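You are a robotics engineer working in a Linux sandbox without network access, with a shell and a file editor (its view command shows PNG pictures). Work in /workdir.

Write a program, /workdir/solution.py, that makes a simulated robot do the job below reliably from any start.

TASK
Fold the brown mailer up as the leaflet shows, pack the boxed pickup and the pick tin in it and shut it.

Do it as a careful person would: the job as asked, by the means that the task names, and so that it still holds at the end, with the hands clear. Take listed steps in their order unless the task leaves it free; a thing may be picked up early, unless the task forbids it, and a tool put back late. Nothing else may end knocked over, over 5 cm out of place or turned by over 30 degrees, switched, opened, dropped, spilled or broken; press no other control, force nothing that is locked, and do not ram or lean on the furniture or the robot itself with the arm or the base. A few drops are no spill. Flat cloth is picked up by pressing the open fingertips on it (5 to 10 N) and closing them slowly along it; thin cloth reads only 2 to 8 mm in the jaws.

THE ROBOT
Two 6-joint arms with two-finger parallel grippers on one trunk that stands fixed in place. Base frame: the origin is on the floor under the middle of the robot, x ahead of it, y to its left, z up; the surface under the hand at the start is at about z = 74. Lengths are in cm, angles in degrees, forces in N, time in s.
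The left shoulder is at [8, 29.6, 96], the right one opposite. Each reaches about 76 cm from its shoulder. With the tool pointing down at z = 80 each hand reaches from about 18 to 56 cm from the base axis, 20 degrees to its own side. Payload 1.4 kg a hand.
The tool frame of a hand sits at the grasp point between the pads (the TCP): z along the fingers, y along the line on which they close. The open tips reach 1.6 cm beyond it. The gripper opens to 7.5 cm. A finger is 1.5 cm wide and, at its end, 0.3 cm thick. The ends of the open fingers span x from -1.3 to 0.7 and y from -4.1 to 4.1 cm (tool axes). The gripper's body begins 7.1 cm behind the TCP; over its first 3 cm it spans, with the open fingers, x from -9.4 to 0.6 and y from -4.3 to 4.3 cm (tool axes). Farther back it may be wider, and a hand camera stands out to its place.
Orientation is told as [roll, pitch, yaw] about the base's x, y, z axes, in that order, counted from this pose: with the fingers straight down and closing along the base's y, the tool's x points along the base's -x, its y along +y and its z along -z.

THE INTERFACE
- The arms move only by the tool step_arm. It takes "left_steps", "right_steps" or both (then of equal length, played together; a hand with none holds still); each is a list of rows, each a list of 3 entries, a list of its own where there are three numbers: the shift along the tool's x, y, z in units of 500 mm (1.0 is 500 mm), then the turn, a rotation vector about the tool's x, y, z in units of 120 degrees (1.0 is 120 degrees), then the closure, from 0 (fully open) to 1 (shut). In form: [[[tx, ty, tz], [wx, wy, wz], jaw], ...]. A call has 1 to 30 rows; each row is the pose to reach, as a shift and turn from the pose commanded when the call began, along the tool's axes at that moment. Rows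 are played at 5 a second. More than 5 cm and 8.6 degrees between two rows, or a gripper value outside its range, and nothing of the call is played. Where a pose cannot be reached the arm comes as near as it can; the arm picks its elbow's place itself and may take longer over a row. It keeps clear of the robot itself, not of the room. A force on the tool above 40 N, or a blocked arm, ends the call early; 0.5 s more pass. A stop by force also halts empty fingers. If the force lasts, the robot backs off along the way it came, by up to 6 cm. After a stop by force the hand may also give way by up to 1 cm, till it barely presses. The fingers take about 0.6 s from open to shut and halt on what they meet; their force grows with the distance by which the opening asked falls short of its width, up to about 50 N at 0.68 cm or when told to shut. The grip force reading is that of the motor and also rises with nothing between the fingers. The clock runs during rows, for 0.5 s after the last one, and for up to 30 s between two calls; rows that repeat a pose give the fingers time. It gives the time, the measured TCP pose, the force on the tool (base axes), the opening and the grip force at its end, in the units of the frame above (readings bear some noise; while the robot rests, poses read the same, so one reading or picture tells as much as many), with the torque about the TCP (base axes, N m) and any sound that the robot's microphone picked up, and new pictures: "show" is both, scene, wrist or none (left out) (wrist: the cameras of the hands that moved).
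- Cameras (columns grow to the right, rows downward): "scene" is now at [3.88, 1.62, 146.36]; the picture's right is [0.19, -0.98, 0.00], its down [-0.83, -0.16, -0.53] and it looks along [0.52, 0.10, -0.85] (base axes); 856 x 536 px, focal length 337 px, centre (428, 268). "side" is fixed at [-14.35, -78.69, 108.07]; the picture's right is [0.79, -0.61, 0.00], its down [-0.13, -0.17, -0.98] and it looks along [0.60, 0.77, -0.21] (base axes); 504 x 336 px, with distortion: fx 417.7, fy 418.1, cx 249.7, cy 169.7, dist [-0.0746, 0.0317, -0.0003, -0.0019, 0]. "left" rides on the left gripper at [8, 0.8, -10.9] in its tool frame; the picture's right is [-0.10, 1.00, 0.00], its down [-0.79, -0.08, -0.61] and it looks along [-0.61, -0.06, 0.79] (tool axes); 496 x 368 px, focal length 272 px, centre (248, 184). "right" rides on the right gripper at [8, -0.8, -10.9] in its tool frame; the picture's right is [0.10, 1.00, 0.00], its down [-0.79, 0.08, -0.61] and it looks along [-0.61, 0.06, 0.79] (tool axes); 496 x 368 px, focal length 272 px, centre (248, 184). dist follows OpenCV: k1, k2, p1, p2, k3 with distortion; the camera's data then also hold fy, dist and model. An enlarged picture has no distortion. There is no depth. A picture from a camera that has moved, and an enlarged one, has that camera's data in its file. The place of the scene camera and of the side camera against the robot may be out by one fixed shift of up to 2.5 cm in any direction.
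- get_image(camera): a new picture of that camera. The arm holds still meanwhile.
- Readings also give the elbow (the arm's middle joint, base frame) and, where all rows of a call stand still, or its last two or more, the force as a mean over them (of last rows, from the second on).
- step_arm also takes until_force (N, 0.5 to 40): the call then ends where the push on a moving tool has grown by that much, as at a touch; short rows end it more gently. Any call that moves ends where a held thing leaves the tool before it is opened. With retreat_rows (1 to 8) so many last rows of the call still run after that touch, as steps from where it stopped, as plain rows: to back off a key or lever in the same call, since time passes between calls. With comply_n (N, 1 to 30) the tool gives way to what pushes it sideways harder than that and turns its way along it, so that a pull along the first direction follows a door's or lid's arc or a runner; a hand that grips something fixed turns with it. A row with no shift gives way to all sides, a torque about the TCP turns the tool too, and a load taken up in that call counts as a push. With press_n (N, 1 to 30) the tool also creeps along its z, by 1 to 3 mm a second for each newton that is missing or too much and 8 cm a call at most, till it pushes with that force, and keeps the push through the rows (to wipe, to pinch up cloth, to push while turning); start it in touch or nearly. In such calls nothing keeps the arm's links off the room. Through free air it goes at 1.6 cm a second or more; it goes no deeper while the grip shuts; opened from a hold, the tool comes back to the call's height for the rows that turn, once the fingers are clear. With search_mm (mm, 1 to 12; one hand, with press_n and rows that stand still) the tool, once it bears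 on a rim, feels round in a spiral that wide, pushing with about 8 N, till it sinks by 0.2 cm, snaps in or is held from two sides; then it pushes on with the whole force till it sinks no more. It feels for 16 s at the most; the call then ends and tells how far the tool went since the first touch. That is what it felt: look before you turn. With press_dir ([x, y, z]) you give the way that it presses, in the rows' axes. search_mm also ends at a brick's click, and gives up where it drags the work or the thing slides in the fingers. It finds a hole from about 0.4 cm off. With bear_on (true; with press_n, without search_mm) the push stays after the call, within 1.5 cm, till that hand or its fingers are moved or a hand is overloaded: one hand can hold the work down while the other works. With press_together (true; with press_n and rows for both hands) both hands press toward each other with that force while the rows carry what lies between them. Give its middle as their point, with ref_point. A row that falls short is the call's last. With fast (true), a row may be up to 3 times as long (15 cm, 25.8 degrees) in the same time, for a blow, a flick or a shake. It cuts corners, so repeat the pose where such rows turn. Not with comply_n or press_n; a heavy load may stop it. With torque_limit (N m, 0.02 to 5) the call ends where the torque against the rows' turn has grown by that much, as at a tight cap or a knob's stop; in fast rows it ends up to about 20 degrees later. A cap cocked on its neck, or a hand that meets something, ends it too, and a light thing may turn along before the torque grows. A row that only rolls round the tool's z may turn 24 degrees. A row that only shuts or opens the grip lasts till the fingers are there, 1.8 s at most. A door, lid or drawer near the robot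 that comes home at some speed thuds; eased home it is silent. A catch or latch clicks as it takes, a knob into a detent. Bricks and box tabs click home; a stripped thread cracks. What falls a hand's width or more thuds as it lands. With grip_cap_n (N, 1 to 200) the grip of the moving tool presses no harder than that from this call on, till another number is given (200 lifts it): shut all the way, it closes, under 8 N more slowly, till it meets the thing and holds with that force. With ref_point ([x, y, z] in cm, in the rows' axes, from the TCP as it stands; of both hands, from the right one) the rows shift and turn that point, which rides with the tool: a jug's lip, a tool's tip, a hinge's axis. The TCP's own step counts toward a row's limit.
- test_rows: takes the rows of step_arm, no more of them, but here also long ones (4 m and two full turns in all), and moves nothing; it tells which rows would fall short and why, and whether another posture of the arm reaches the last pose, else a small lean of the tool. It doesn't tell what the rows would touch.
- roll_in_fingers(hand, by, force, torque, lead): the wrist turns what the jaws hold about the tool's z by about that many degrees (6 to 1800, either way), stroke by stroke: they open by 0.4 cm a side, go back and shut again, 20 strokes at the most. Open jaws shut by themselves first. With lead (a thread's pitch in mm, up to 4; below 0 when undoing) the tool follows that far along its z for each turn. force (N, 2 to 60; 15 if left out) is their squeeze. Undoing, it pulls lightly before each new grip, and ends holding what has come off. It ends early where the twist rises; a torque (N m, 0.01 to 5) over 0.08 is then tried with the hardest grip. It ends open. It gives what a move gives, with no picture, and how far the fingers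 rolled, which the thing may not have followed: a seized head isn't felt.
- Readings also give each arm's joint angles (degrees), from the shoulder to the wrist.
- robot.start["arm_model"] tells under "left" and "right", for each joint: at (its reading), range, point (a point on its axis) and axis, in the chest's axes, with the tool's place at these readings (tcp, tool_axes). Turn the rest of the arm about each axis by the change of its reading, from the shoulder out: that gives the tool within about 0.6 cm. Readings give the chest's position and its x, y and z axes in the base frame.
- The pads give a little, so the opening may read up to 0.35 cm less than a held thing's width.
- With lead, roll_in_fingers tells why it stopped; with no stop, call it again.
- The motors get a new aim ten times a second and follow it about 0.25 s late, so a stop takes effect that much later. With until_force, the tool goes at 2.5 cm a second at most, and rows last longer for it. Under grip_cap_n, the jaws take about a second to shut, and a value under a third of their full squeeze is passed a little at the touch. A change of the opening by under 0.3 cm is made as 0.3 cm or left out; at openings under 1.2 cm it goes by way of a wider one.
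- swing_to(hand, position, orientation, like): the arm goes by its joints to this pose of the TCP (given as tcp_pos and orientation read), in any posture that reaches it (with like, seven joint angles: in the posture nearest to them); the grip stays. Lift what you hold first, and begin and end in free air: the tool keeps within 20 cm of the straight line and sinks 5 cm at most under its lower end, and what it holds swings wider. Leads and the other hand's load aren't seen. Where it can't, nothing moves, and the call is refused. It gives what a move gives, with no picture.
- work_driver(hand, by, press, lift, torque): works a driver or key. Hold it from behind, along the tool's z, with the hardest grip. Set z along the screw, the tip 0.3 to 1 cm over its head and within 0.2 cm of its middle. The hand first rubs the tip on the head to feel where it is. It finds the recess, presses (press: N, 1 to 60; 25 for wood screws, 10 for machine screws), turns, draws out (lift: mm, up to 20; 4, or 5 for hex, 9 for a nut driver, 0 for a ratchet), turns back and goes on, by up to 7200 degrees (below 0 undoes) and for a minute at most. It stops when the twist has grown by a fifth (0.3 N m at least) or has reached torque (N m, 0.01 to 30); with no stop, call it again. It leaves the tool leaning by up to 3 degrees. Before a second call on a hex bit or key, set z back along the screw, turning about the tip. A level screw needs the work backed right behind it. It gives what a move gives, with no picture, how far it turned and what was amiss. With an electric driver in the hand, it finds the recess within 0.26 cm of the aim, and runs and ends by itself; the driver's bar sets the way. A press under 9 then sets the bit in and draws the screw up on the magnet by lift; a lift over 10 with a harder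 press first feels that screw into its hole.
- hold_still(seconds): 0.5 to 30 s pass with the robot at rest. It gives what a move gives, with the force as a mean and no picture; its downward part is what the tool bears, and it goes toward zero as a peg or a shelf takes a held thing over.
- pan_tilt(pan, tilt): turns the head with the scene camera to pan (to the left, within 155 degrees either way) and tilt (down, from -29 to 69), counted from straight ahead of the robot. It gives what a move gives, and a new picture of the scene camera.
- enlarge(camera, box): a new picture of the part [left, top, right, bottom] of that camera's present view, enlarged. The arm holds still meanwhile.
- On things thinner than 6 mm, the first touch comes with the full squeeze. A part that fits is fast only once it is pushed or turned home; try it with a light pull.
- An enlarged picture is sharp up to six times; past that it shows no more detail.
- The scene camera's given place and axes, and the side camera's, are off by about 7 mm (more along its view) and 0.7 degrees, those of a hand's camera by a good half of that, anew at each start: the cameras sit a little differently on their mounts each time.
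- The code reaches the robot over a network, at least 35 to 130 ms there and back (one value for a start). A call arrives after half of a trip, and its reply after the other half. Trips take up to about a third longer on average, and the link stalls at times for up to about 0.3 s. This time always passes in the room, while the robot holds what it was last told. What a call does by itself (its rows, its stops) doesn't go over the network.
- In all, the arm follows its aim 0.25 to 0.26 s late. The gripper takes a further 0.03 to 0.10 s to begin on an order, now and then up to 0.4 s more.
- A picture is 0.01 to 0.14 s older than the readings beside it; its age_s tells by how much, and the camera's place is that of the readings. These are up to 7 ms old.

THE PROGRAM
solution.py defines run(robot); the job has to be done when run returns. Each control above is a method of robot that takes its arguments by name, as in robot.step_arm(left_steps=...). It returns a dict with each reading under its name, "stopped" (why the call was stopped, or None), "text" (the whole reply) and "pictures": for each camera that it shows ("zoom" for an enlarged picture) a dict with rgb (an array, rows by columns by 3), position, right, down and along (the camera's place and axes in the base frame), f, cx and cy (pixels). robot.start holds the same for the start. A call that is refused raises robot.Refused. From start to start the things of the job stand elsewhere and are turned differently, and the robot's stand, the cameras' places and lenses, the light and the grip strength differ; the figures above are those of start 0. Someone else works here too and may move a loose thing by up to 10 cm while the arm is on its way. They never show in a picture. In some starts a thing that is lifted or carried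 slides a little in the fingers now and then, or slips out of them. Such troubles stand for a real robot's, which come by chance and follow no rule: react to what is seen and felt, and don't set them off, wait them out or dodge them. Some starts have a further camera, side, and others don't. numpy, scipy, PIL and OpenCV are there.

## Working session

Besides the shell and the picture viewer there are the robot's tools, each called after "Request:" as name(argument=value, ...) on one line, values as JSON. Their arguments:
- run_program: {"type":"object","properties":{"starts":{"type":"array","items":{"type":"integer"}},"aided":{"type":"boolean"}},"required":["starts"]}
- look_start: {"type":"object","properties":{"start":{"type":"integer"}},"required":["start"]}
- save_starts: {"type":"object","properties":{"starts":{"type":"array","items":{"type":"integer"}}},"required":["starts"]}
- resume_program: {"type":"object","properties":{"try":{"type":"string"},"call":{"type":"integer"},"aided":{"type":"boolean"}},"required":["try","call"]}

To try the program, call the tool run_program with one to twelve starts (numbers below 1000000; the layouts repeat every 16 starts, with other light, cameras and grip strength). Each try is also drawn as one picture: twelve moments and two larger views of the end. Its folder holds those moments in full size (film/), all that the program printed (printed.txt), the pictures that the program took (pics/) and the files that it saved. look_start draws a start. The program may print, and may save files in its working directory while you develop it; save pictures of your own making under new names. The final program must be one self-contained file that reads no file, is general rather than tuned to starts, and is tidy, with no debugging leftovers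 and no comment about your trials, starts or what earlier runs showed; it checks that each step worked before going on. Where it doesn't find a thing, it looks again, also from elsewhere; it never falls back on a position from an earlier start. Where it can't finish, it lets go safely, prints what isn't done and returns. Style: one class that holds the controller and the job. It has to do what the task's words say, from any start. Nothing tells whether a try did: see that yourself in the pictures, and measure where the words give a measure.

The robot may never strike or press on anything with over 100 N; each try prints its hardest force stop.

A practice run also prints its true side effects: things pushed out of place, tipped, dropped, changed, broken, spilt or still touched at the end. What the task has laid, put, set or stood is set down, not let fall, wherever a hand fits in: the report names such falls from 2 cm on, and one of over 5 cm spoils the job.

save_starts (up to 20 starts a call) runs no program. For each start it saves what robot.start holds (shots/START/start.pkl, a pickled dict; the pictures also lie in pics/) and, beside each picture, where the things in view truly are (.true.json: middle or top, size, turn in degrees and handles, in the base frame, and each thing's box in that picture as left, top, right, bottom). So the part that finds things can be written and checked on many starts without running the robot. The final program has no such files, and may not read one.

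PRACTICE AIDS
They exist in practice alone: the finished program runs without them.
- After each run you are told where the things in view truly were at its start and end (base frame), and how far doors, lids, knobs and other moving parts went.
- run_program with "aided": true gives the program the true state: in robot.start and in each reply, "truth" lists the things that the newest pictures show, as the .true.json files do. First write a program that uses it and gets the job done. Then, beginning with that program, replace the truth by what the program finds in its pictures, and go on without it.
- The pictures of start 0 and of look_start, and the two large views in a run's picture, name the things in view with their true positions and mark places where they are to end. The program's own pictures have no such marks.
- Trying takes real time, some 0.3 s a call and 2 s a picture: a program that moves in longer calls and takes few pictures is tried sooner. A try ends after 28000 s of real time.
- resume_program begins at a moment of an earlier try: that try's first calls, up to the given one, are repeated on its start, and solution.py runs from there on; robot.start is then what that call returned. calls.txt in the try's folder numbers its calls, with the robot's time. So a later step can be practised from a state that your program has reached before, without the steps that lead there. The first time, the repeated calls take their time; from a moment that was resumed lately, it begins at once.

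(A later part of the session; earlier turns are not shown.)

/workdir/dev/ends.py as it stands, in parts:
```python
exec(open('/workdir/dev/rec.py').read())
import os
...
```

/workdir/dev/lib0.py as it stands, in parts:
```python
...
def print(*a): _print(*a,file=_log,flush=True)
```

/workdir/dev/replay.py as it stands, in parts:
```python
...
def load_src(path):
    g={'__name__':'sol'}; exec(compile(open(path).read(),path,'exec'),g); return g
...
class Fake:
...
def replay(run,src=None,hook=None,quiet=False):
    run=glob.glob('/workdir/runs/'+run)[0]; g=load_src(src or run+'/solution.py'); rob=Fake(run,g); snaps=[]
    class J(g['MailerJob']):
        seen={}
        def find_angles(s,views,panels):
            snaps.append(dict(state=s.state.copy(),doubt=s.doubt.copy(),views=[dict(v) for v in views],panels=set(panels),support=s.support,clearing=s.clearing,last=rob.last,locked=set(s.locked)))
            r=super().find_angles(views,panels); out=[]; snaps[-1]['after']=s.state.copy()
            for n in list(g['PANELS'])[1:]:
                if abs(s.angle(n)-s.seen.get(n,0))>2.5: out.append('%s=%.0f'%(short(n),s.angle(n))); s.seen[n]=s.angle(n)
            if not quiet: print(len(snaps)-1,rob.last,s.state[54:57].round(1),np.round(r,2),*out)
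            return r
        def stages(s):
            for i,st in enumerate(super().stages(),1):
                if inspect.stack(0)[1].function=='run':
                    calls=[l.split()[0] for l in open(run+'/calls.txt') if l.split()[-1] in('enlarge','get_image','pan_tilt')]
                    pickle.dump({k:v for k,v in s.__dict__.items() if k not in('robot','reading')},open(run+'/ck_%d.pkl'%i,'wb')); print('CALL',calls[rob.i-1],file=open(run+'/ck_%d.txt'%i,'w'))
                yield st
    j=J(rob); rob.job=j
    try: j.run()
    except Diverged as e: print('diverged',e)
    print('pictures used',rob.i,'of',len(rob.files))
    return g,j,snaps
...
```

```bash
cd /workdir && sed -n 150,351p src/40_fold.py; python3 -m pyflakes solution.py 2>&1 | head; grep -n -i "open(\|pickle\|truth\|debug\|trial\b\|start [0-9]\|run [0-9]\|print(" solution.py
```

```text
        for height, gap, lean in ((2.7, 3.2, -6), (2.8, 2.6, -6), (2.9, 2.1, -3),
                                  (3, 1.6, 0), (3, 1.2, 3), (3, 0.75, 3)):
            self.go(hand, *[self.astride(hand, height, gap, lean=lean)] * 2, grip_cap_n=25)
        for gap, force in ((1.3, 3), (1.3, 12), (0.75, 12), (0.75, 18), (1.5, 22), (0.75, 22), (1.3, 26)):
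            if self.clicks == before:
                self.go(hand, *[self.astride(hand, 2.3, gap, force)] * 3, grip_cap_n=30)
        if self.clicks > before:
            self.locked.add(hand)
            self.go(hand, *[self.astride(hand, 3, 1.8)] * 3, *[self.astride(hand, 2.3, 1.8, 18)] * 4)
        self.go(hand, self.astride(hand, 3, self.gap[hand], 0, 1.5))

    def reaching(self, hand, points, fin, back, side):
        """The least backward lean, from back on, at which a hand reaches these points of the mailer's frame."""
        origin, frame = self.frame()
        points = [origin + frame @ point for point in points]
        return next((lean for lean in range(back, 50, 3)
                     if room(hand, points, frame @ grip(hand, fin, lean, side)) > 12), 50)

    def get_under_lid(self, hand):
        """Pry a wing up a little and slide the fingers under it."""
        back = self.reaching(-hand, [vec(0.5 * hand, 18.5, z) for z in (0, 8)], 90, 25, 15)
        self.hold_down(-hand, (0.5 * hand, 18.5), grip(-hand, 90, back, 15), height=8)
        back = self.reaching(hand, [vec(13 * hand, 18.7, z) for z in (0, 6)], 90, 18, -5)
        flap = (vec(8.2 * hand, 18.7, 0), vec(hand, 0, 0), lambda side: grip(hand, 90, back, side))
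        self.go(hand, self.by_flap(flap, 7, 6, 0, 4.5))
        for _ in range(3):
            self.pry_up(hand, flap, 5.85)
            if self.raised(hand, ('wing', hand), 12) > 6:
                break
        self.slip_under(hand, flap, 5.85)
        self.go(-hand, *self.lift_off(-hand, 5))

    def tilt_floor(self, hand):
        """With the fingers under the lid, tilt the floor against the held front wall, so that that crease sets."""
        self.expect({'back': 6})
        self.hold_down(-hand, (5 * hand, -7.1), grip(-hand, 180, 30, 15), 0, 21, 5)
        tilting = [self.behind_lid(hand, min(10, tilt / 2), tilt, 9) for tilt in (8, 15, 22, 30, 38, 45)]
        self.go(hand, self.behind_lid(hand, 2, 5, 12.3, 1), self.behind_lid(hand, 3, 6, 9, 1), *tilting)
        self.wait(8)
        self.go(hand, *tilting[-2::-1])
        self.go(-hand, *self.lift_off(-hand, 7))
        self.expect({'front': 20, 'back': 10, 'lid': 3})

    def hold_side(self, hand):
        """Hold the mailer down by a flat side, out of the way of the lid."""
        self.hold_down(hand, (18.5 * hand, 0), grip(hand, 180, 38, 0), OPEN, 22, 8)

    def raise_back(self, hand):
        """Sweep the back wall over, in two goes, for the holding hand has to get out of the lid's way."""
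        if self.angle('back') < 25:
            self.get_under_lid(hand)
            self.tilt_floor(hand)
            self.hold_down(-hand, (4 * hand, -2), grip(-hand, 180, 28, -14), height=7)
            self.go(hand, *[self.behind_lid(hand, angle, 0, 9) for angle in range(15, 101, 10)])
            self.wait(4)
            self.go(hand, *[self.behind_lid(hand, angle, 0, 9) for angle in (90, 75, 60, 48)])
            self.go(-hand, *self.lift_off(-hand, 7))
            self.expect({'back': 52})
        else:
            self.go(hand, *[self.behind_lid(hand, self.angle('back') - 10, 0, aside, 3) for aside in (17.5, 9)])
        self.hold_side(-hand)
        sweep = [self.behind_lid(hand, angle, 0, np.interp(angle, (55, 100), (9, 6))) for angle in range(55, 146, 10)]
        self.go(hand, *sweep)
        self.wait(10)
        self.go(hand, *sweep[-2:1:-1], self.behind_lid(hand, 72, aside=17))
        self.move({each: self.lift_off(each) for each in NAME})
        self.expect({'back': 82, 'lid': 0})

    def crease_back(self, hand):
        """Press the back wall nearly flat, so that it will stay upright."""
        self.hold_side(-hand)
        first = self.angle('back') - 10
        self.expect({'back': 97, 'lid': 0, 'front': 18, **{('back ear', side): -35 for side in NAME}})
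        self.go(hand, self.behind_lid(hand, first, aside=17.5, speed=4.5),
                self.behind_lid(hand, first, aside=6, speed=3),
                *[self.behind_lid(hand, angle, aside=6) for angle in (90, 100, 115)])
        self.go(hand, *[self.behind_lid(hand, angle, 0, 6, 1, -5.9 / cos(angle) - 6.9)._replace(force=-force * UP)
                        for angle, force in ((122, 2), (130, 4), (140, 8), (148, 12), (155, 15))])
        self.wait(12)
        self.go(hand, *[self.behind_lid(hand, angle, 0, 6, 1, -0.7) for angle in (145, 130, 115, 100, 88)])
        self.go(hand, self.behind_lid(hand, 85, 0, 17.5, 3, 0))
        self.go(-hand, *self.lift_off(-hand))

    def by_end(self, flap, angles, gap, above=0.0, speed=1.5):
        """A waypoint with the end of a wing or a front ear between the jaws, for these angles of its creases."""
        name, hand = flap
        creases, toward, along = (('back', 'lid', flap), 1, 18) if name == 'wing' else (('front', flap), -1, 9.3)
        axes = turn([-90 * toward, 0, 0]) @ grip(hand, 180, 30, 0)
        point = vec(12.8 * hand, toward * (along + above), 0)
        return self.at(*self.riding(flap, point, axes, zip(creases, angles)), gap, speed)

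    def straighten_wing(self, hand):
        """Bend the pried wing back, or it would be in the way of the side; and stand the back wall up by it."""
        wing = ('wing', hand)
        self.hold_side(-hand)
        first = self.angle('back'), self.angle('lid'), self.angle(wing)
        above = self.by_end(wing, first, 5, 5)
        self.go(hand, shifted(above, (0, -6 * hand, 1), speed=4.5), above, self.by_end(wing, first, 5))
        self.shut(hand, self.by_end(wing, first, 0), 40)
        self.expect({'back': 80, 'lid': 0, wing: 0, **{('back ear', side): -20 for side in NAME}})
        self.go(hand, *[self.by_end(wing, angles, 0) for angles in ((108, 0, 5), (118, 0, -12), (118, 0, -24))])
        self.wait(3)
        self.go(hand, *[self.by_end(wing, angles, 0) for angles in ((118, 0, -12), (105, 0, -2), (80, 0, -2))])
        self.go(hand, *[self.by_end(wing, (80, 0, -2), 3)] * 3, self.at((18 * hand, 5, 14), grip(hand, 170, 30, 0), 3))
        self.go(-hand, *self.lift_off(-hand))

    def on_front(self, hand, angle, force=0):
        """A waypoint with the shut fingers on the front wall's outer face; they push as steeply as friction allows."""
        point = vec(2 * hand, -5.64 - 5.9 * cos(angle) - 0.4 * sin(angle),
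                    CARD / 2 + 5.9 * sin(angle) - 0.4 * cos(angle))
        axes = grip(hand, 180, 35, np.interp(angle, (110, 140), (-30, -39)))
        return self.at(point, axes, 0, 0.8, force * vec(0, sin(158 - angle), -cos(158 - angle)))

    def raise_front(self, hand):
        """Push the front wall over until its ears meet the sides; if it stands already, press it nearly flat."""
        def push(*ways):
            to_holder = self.frame()[1] @ (-2 * hand, 0, 0)
            self.go(hand, *[way._replace(force=way.force + to_holder) for way in ways])

        first = self.angle('front')
        self.hold_down(-hand, (-2.3 * hand, 2.6), grip(-hand, 180, 42, -9), 0, 24, brace=3)
        flap = (vec(2 * hand, -5.64, 0), vec(0, -1, 0), lambda side: grip(hand, 180, 33, -side))
        self.go(hand, self.by_flap(flap, 7.5, 9, 5, 4.5), self.by_flap(flap, 7.5, 1 if first < 50 else 3, 5, 1.5))
        push(*self.roll_up(flap, 6.81, min(first + 3, 22 if first < 50 else 45), 100), self.on_front(hand, 115, 4))
        self.expect({'front': 112})
        self.glance()
        last = 115
        for angle, force in ((124, 5), (132, 7), (141, 11), (149, 14), (155, 15)) if first > FRONT_UP else ():
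            if self.force(hand) < 28:
                push(self.on_front(hand, angle, force))
                last = angle
        if self.tip(hand)[0][2] < 5.9 * sin(137):
            self.front_creased = True
        self.wait(12)
        self.go(hand, *[self.on_front(hand, angle) for angle in np.linspace(last - 10, 0.52 * last, 6)])
        for each in (hand, -hand):
            self.go(each, *self.lift_off(each))
        self.expect({'front': 0.59 * last, **{('front ear', side): -30 * self.front_creased for side in NAME}})

    def splay_ear(self, hand):
        """Bend a front ear outward. In line with its wall, it would jam on the side when that is pressed over."""
        ear = ('front ear', hand)
        self.hold_down(-hand, (-4 * hand, -1), grip(-hand, 180, 20, 0), 0, 20, 13)
        first = self.angle('front'), self.angle(ear)
        self.go(hand, self.by_end(ear, (80, first[1]), 4, 7, 4.5),
                self.by_end(ear, first, 4, 4), self.by_end(ear, first, 4))
        self.shut(hand, self.by_end(ear, first, 0), 40)
        self.expect({'front': 76, ear: -18})
        self.go(hand, *[self.by_end(ear, angles, 0) for angles in ((97, 0), (103, -20), (103, -45))])
        self.wait(4)
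        self.go(hand, *[self.by_end(ear, angles, 0) for angles in ((100, -20), (85, -15))])
        self.go(hand, *[self.by_end(ear, (85, -15), 3.5)] * 3, self.by_end(ear, (85, -15), 3.5, 7, 2.5))
        self.go(-hand, *self.lift_off(-hand))

    def fold_ears(self, hand):
        self.hold_down(-hand, (-4 * hand, -1), grip(-hand, 180, 20, 0), 0, 20, 13)
        for wall in ('back', 'front'):
            ear = (wall + ' ear', hand)
            if self.angle(ear) > EAR_IN:
                continue
            first = min(self.angle(ear), 0) - 24
            self.unsure.add(ear)
            outside = self.behind_ear(hand, wall, first + 3, 7, 3, 0)
            self.go(hand, shifted(outside, (0, -3 * hand, 9), speed=4.5), outside,
                    self.behind_ear(hand, wall, first, push=0),
                    *[self.behind_ear(hand, wall, angle) for angle in np.linspace(first + 25, 155, 12)])
            self.wait(6)
            back = [self.behind_ear(hand, wall, angle, push=0) for angle in (140, 120, 100, 80, 65)]
            self.go(hand, *back, shifted(back[-1], (0, -7 * hand, 5), speed=3))
            self.expect({ear: 88})
        for each in (hand, -hand):
            self.go(each, *self.lift_off(each, 13))

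    def fold_side(self, hand):
        """Go under a side's end, stand its outer wall up, roll the inner wall over the ears and lock it."""
        def flap(y):
            return vec(16.3 * hand, y, 0), vec(hand, 0, 0), lambda side: grip(hand, 90, 15, side)

        parts = [(part, hand) for part in ('outer', 'top', 'inner')]
        self.hold_down(-hand, (-4.5 * hand, -2.5), grip(-hand, 90, 17, 10), 0, 20, 13)
        self.go(hand, self.by_flap(flap(0), 8, 9, 0, 4.5))
        for _ in range(3 if sum(map(self.angle, parts)) < 25 else 0):
            self.pry_up(hand, flap(0), 7.28, 9, 52)
            if self.raised(hand, parts[2], 14) > 6:
                break
        if not self.locked and self.angle(parts[0]) < 25:
            for wall in ('front', 'back'):
                self.square_wall(hand, wall)
        self.expect(dict(zip(parts, (50, 50, 45))), 30)
        self.go(hand, self.by_flap(flap(1.9), 8.5, 9, 20, 4.5), grip_cap_n=200)
        self.slip_under(hand, flap(1.9), 7.2)
        self.go(hand, *[self.rolling(hand, *stage) for stage in ROLL])
        for _ in range(2):
            if hand not in self.locked:
                self.press_tabs(hand)
        if hand in self.locked:
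            self.go(hand, self.astride(hand, 3, 1, 0, 1.5)._replace(gap=3),
                    self.astride(hand, 11, 1, 0, 2)._replace(gap=3))
            self.expect({'front': 89, 'back': 89, **dict(zip(parts, (90, 86, 94)))}, 1)
        else:
            self.go(hand, *[self.rolling(hand, *stage) for stage in ROLL[:4:-1]], grip_cap_n=200)
        self.go(-hand, *self.lift_off(-hand))
python3.13: No module named pyflakes
876:        def merit(trial):
877:            return self.likeness(views, trial) - np.sqrt(np.abs(trial - expected)[3:] + 4).sum()
1736:            print(f'Stopped: {trouble}.')
1737:            print('Not done:', ', '.join([task for task, *_ in self.stages()][finished:]))
```

```bash
cd /workdir && cat > /tmp/steps.py <<'E'
import sys,glob,collections
sys.path.insert(0,'/workdir/dev')
import replay as R
def one(run):
    run=glob.glob('/workdir/runs/'+run)[0]; g=R.load_src(run+'/solution.py'); rob=R.Fake(run,g); log=[]
    class J(g['MailerJob']):
        def achieve(s,task,done,step,argument,site=None,tries=4):
            def st(a):
                log.append(task)
                try: step(a)
                except g['Upset'] as e: log.append('UPSET %s: %s'%(task,e)); raise
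            return super().achieve(task,done,st,argument,site,tries)
    j=J(rob); rob.job=j; end='ok'
    try: j.run()
    except R.Diverged as e: end='DIVERGED after "%s": %s'%(log[-1] if log else '',str(e).replace(run,'')[:150])
    c=collections.Counter(log)
    print(run.split('/')[-1],rob.i,len(rob.files),end,{k:v for k,v in c.items() if v>1 and 'slide' not in k or 'UPSET' in k},flush=True)
for r in sys.argv[1:]: one(r)
E
(python3 /tmp/steps.py 135_start57 135_start58 135_start59 135_start60 135_start61 135_start62 136_start63 136_start64 > /tmp/s1.txt 2>&1 &
 python3 /tmp/steps.py 136_start65 136_start66 136_start67 136_start68 136_start69 136_start70 136_start71 136_start72 > /tmp/s2.txt 2>&1; wait); cat /tmp/s1.txt /tmp/s2.txt
```

```text
Still running in the background as job /tmp/bash_jobs.1000/e6d1b9c7395f (pid 9941).
```

```bash
cat /tmp/s1.txt /tmp/s2.txt
```

```text
135_start57 153 153 ok {}
135_start58 170 170 ok {'set the boxed pickup aside': 2}
135_start59 136 167 DIVERGED after "pack the pick tin": wanted zoom, got /pics/538_right.png in ['scene_view', 'mailer_view', 'follow_mailer', 'measure', 'look', 'achieve'] {}
135_start60 118 165 DIVERGED after "fold and lock the right side": wanted right, got /pics/479_zoom.png in ['wrist_view', 'raised', 'fold_side', 'st', 'achieve', 'achieve'] {'splay the right front ear': 2}
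135_start61 123 163 DIVERGED after "pack the boxed pickup": wanted zoom, got /pics/500_right.png in ['scene_view', 'mailer_view', 'follow_mailer', 'measure', 'look', 'achieve'] {}
135_start62 163 163 ok {}
136_start63 105 170 DIVERGED after "slide the mailer into reach": wanted right, got /pics/393_zoom.png in ['wrist_view', '<genexpr>', 'measure', 'look', 'achieve', 'achieve'] {}
136_start64 160 160 ok {}
136_start65 199 199 ok {}
136_start66 157 157 ok {}
136_start67 170 170 ok {}
136_start68 80 174 DIVERGED after "slide the blank into reach": wanted zoom, got /pics/282_right.png in ['scene_view', 'mailer_view', 'follow_mailer', 'measure', 'look', 'achieve'] {}
136_start69 155 155 ok {}
136_start70 160 160 ok {}
136_start71 163 163 ok {}
136_start72 154 154 ok {}
```

```bash
cd /workdir && for r in 135_start58 135_start59 135_start61; do echo $r; ls runs/$r/pics | grep png | sed 's/.png//; s/_zoom/z/; s/_scene/S/; s/_left/l/; s/_right/r/' | tr '\n' ' ' | fold -w 220 | (case $r in *58) head -2;; *) tail -2;; esac); echo; done; python3 - <<'E'
from PIL import Image, ImageDraw
import glob
fs=sorted(glob.glob('/workdir/runs/135_start58/pics/*_scene.png'))[1:13]
s=Image.new('RGB',(428*4,268*3))
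for i,f in enumerate(fs):
    m=Image.open(f).convert('RGB').resize((428,268)); ImageDraw.Draw(m).text((4,4),f.split('/')[-1],fill='red'); s.paste(m,(i%4*428,i//4*268))
s.save('/tmp/a.png')
E
```

```text
135_start58
000l 000r 000S 000_side 002S 003z 006r 009l 012r 014l 018r 020l 024r 026l 030r 032l 035r 038l 041r 044l 046S 048S 050S 054r 064z 066r 068l 071S 073S 075S 078l 087z 089r 091l 094S 096S 100l 110z 112r 114l 117S 119z 124z 1
26z 128z 133z 135r 137l 140r 143l 146r 148l 152r 154l 157r 159l 164r 166l 169r 171l 175r 177l 179S 181S 183z 185r 187l 191z 198r 199z 207z 216z 224z 232z 234r 236l 238z 246z 248z 251z 254r 256l 260z 269z 271r 273l 277z 2

135_start59
91r 293l 296z 306z 308r 310l 314z 324z 327r 329l 332z 335z 347z 349r 352l 354z 363z 365r 367l 370z 384z 387r 389l 392z 406z 408r 410l 413z 419r 420z 454z 456r 458l 461z 468l 469z 495z 497r 499l 500z 502r 504S 507l 511z 5
17z 519r 521l 522z 523z 525l 527S 530r 536z 538r 540l 541z 543l 545S 549r 553z 559z 561r 563l 564z 566z 584z 586r 588l 590z 601z 603r 605l 607z 617z 619r 622l 624z 631z 633r 635l 636z 639l 640z 642r 
135_start61
89r 291l 294z 304z 306r 308l 312z 321z 325r 327l 330z 333z 345z 347r 349l 353z 366z 368r 370l 374z 387z 390r 392l 395z 402r 403z 439z 441r 443l 447z 453l 454z 479z 481r 483l 484z 486r 488S 492l 498z 500r 502l 503z 505r 5
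07S 511l 515z 521z 523r 525l 526z 527z 529l 531S 534r 538z 544z 546r 548l 549z 551z 569z 571r 573l 575z 586z 589r 591l 593z 604z 606r 608l 610z 617z 619r 621l 622z 624l 625z 627r 
```

View /tmp/a.png

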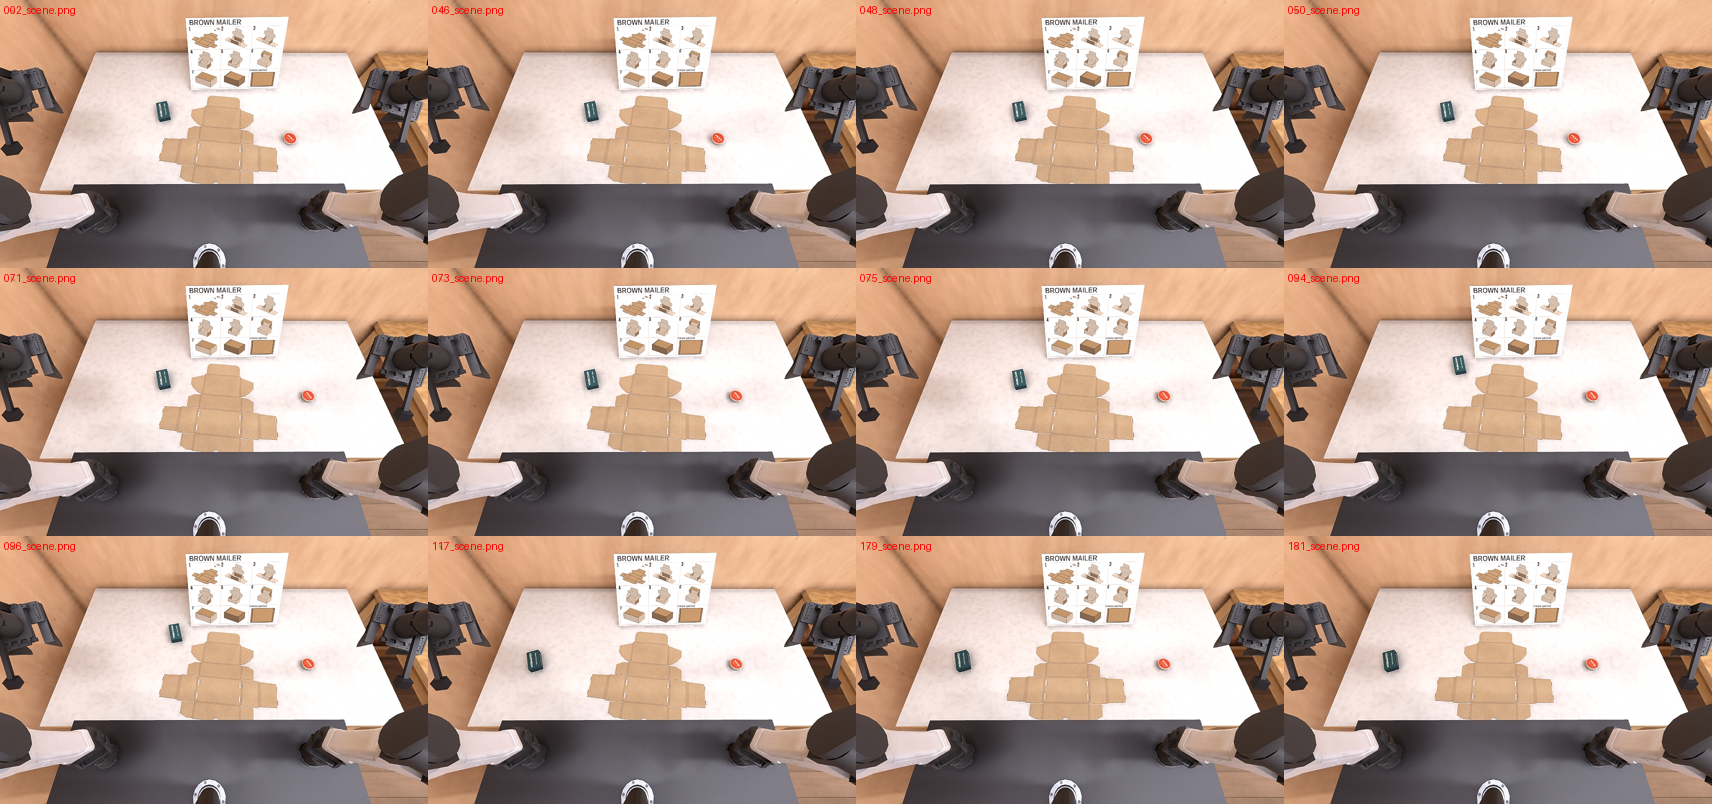

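```bash
cd /workdir && python3 - <<'E'
from PIL import Image, ImageDraw
import glob,re
for d in sorted(glob.glob('runs/13[56]_*')):
    calls=[l.split() for l in open(d+'/calls.txt')]
    pics=sorted((int(f.split('/')[-1].split('_')[0]),f.split('_')[-1][:-4]) for f in glob.glob(d+'/pics/*.png') if not f.split('/')[-1].startswith('000'))
    out=[]
    for i,(n,k) in enumerate(pics[:-4]):
        if k=='scene' and pics[i+1][1] in('left','right'):
            j=i+1
            while pics[j+1][1]==pics[i+1][1]: j+=1
            if pics[j+1][1]=='zoom': out.append('%s%d:looks%d,+%d'%(pics[i+1][1][0],n,j-i,pics[j+1][0]-pics[j][0]))
    print(d[5:],*out)
s=Image.new('RGB',(428*4,268))
for i,f in enumerate(['135_start59/pics/527','135_start59/pics/545','135_start61/pics/488','135_start61/pics/507']):
    m=Image.open('runs/'+f+'_scene.png').convert('RGB').resize((428,268)); ImageDraw.Draw(m).text((4,4),f,fill='red'); s.paste(m,(i*428,0))
s.save('/tmp/a.png')
E
```

```text
135_start57 r54:looks1,+10 l470:looks1,+4 r493:looks1,+4
135_start58 r50:looks1,+10 l75:looks1,+9 l96:looks1,+10 l526:looks1,+4 r550:looks1,+4
135_start59 r51:looks1,+9 l75:looks1,+10 l504:looks1,+4 r527:looks1,+6 r545:looks1,+4
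135_start60 r51:looks1,+9 l74:looks1,+9 l530:looks1,+4 r554:looks1,+4
135_start61 r50:looks1,+9 l74:looks1,+10 l488:looks1,+6 l507:looks1,+4 r531:looks1,+4
135_start62 r51:looks1,+9 l76:looks1,+9 l512:looks1,+4 r536:looks1,+4
136_start63 r53:looks1,+9 l78:looks1,+10 l547:looks1,+4 r571:looks1,+4
136_start64 r51:looks1,+10 l498:looks1,+4 r522:looks1,+4
136_start65 r53:looks1,+10 l78:looks1,+10 l637:looks1,+4 r660:looks1,+4
136_start66 r52:looks1,+10 l76:looks1,+10 l489:looks1,+4 r512:looks1,+4
136_start67 r52:looks1,+10 l76:looks1,+10 l549:looks1,+4 r574:looks1,+4
136_start68 r52:looks1,+10 l76:looks1,+10 l549:looks1,+4 r572:looks1,+4
136_start69 r53:looks1,+9 l78:looks1,+10 l480:looks1,+4 r504:looks1,+4
136_start70 r51:looks1,+9 l76:looks1,+10 l514:looks1,+4 r538:looks1,+4
136_start71 l52:looks1,+10 l527:looks1,+4 r551:looks1,+4
136_start72 r55:looks1,+9 l488:looks1,+4 r511:looks1,+4
```

View /tmp/a.png

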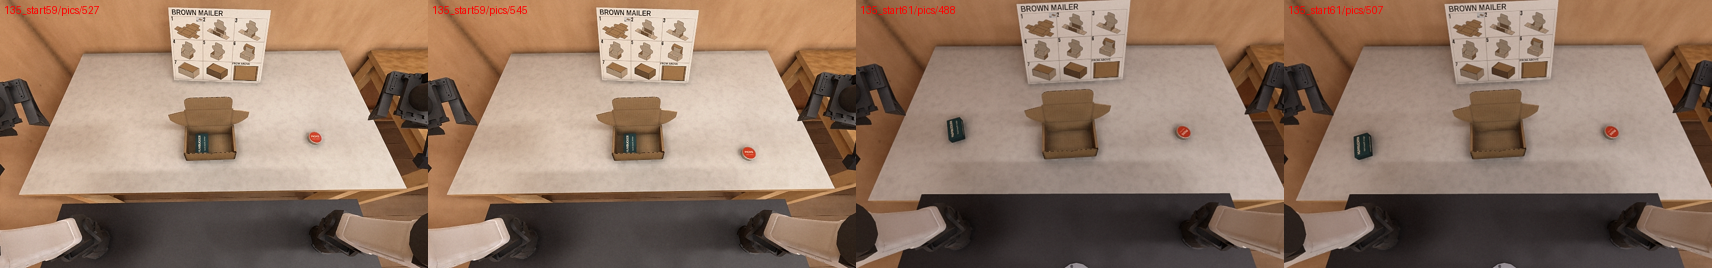

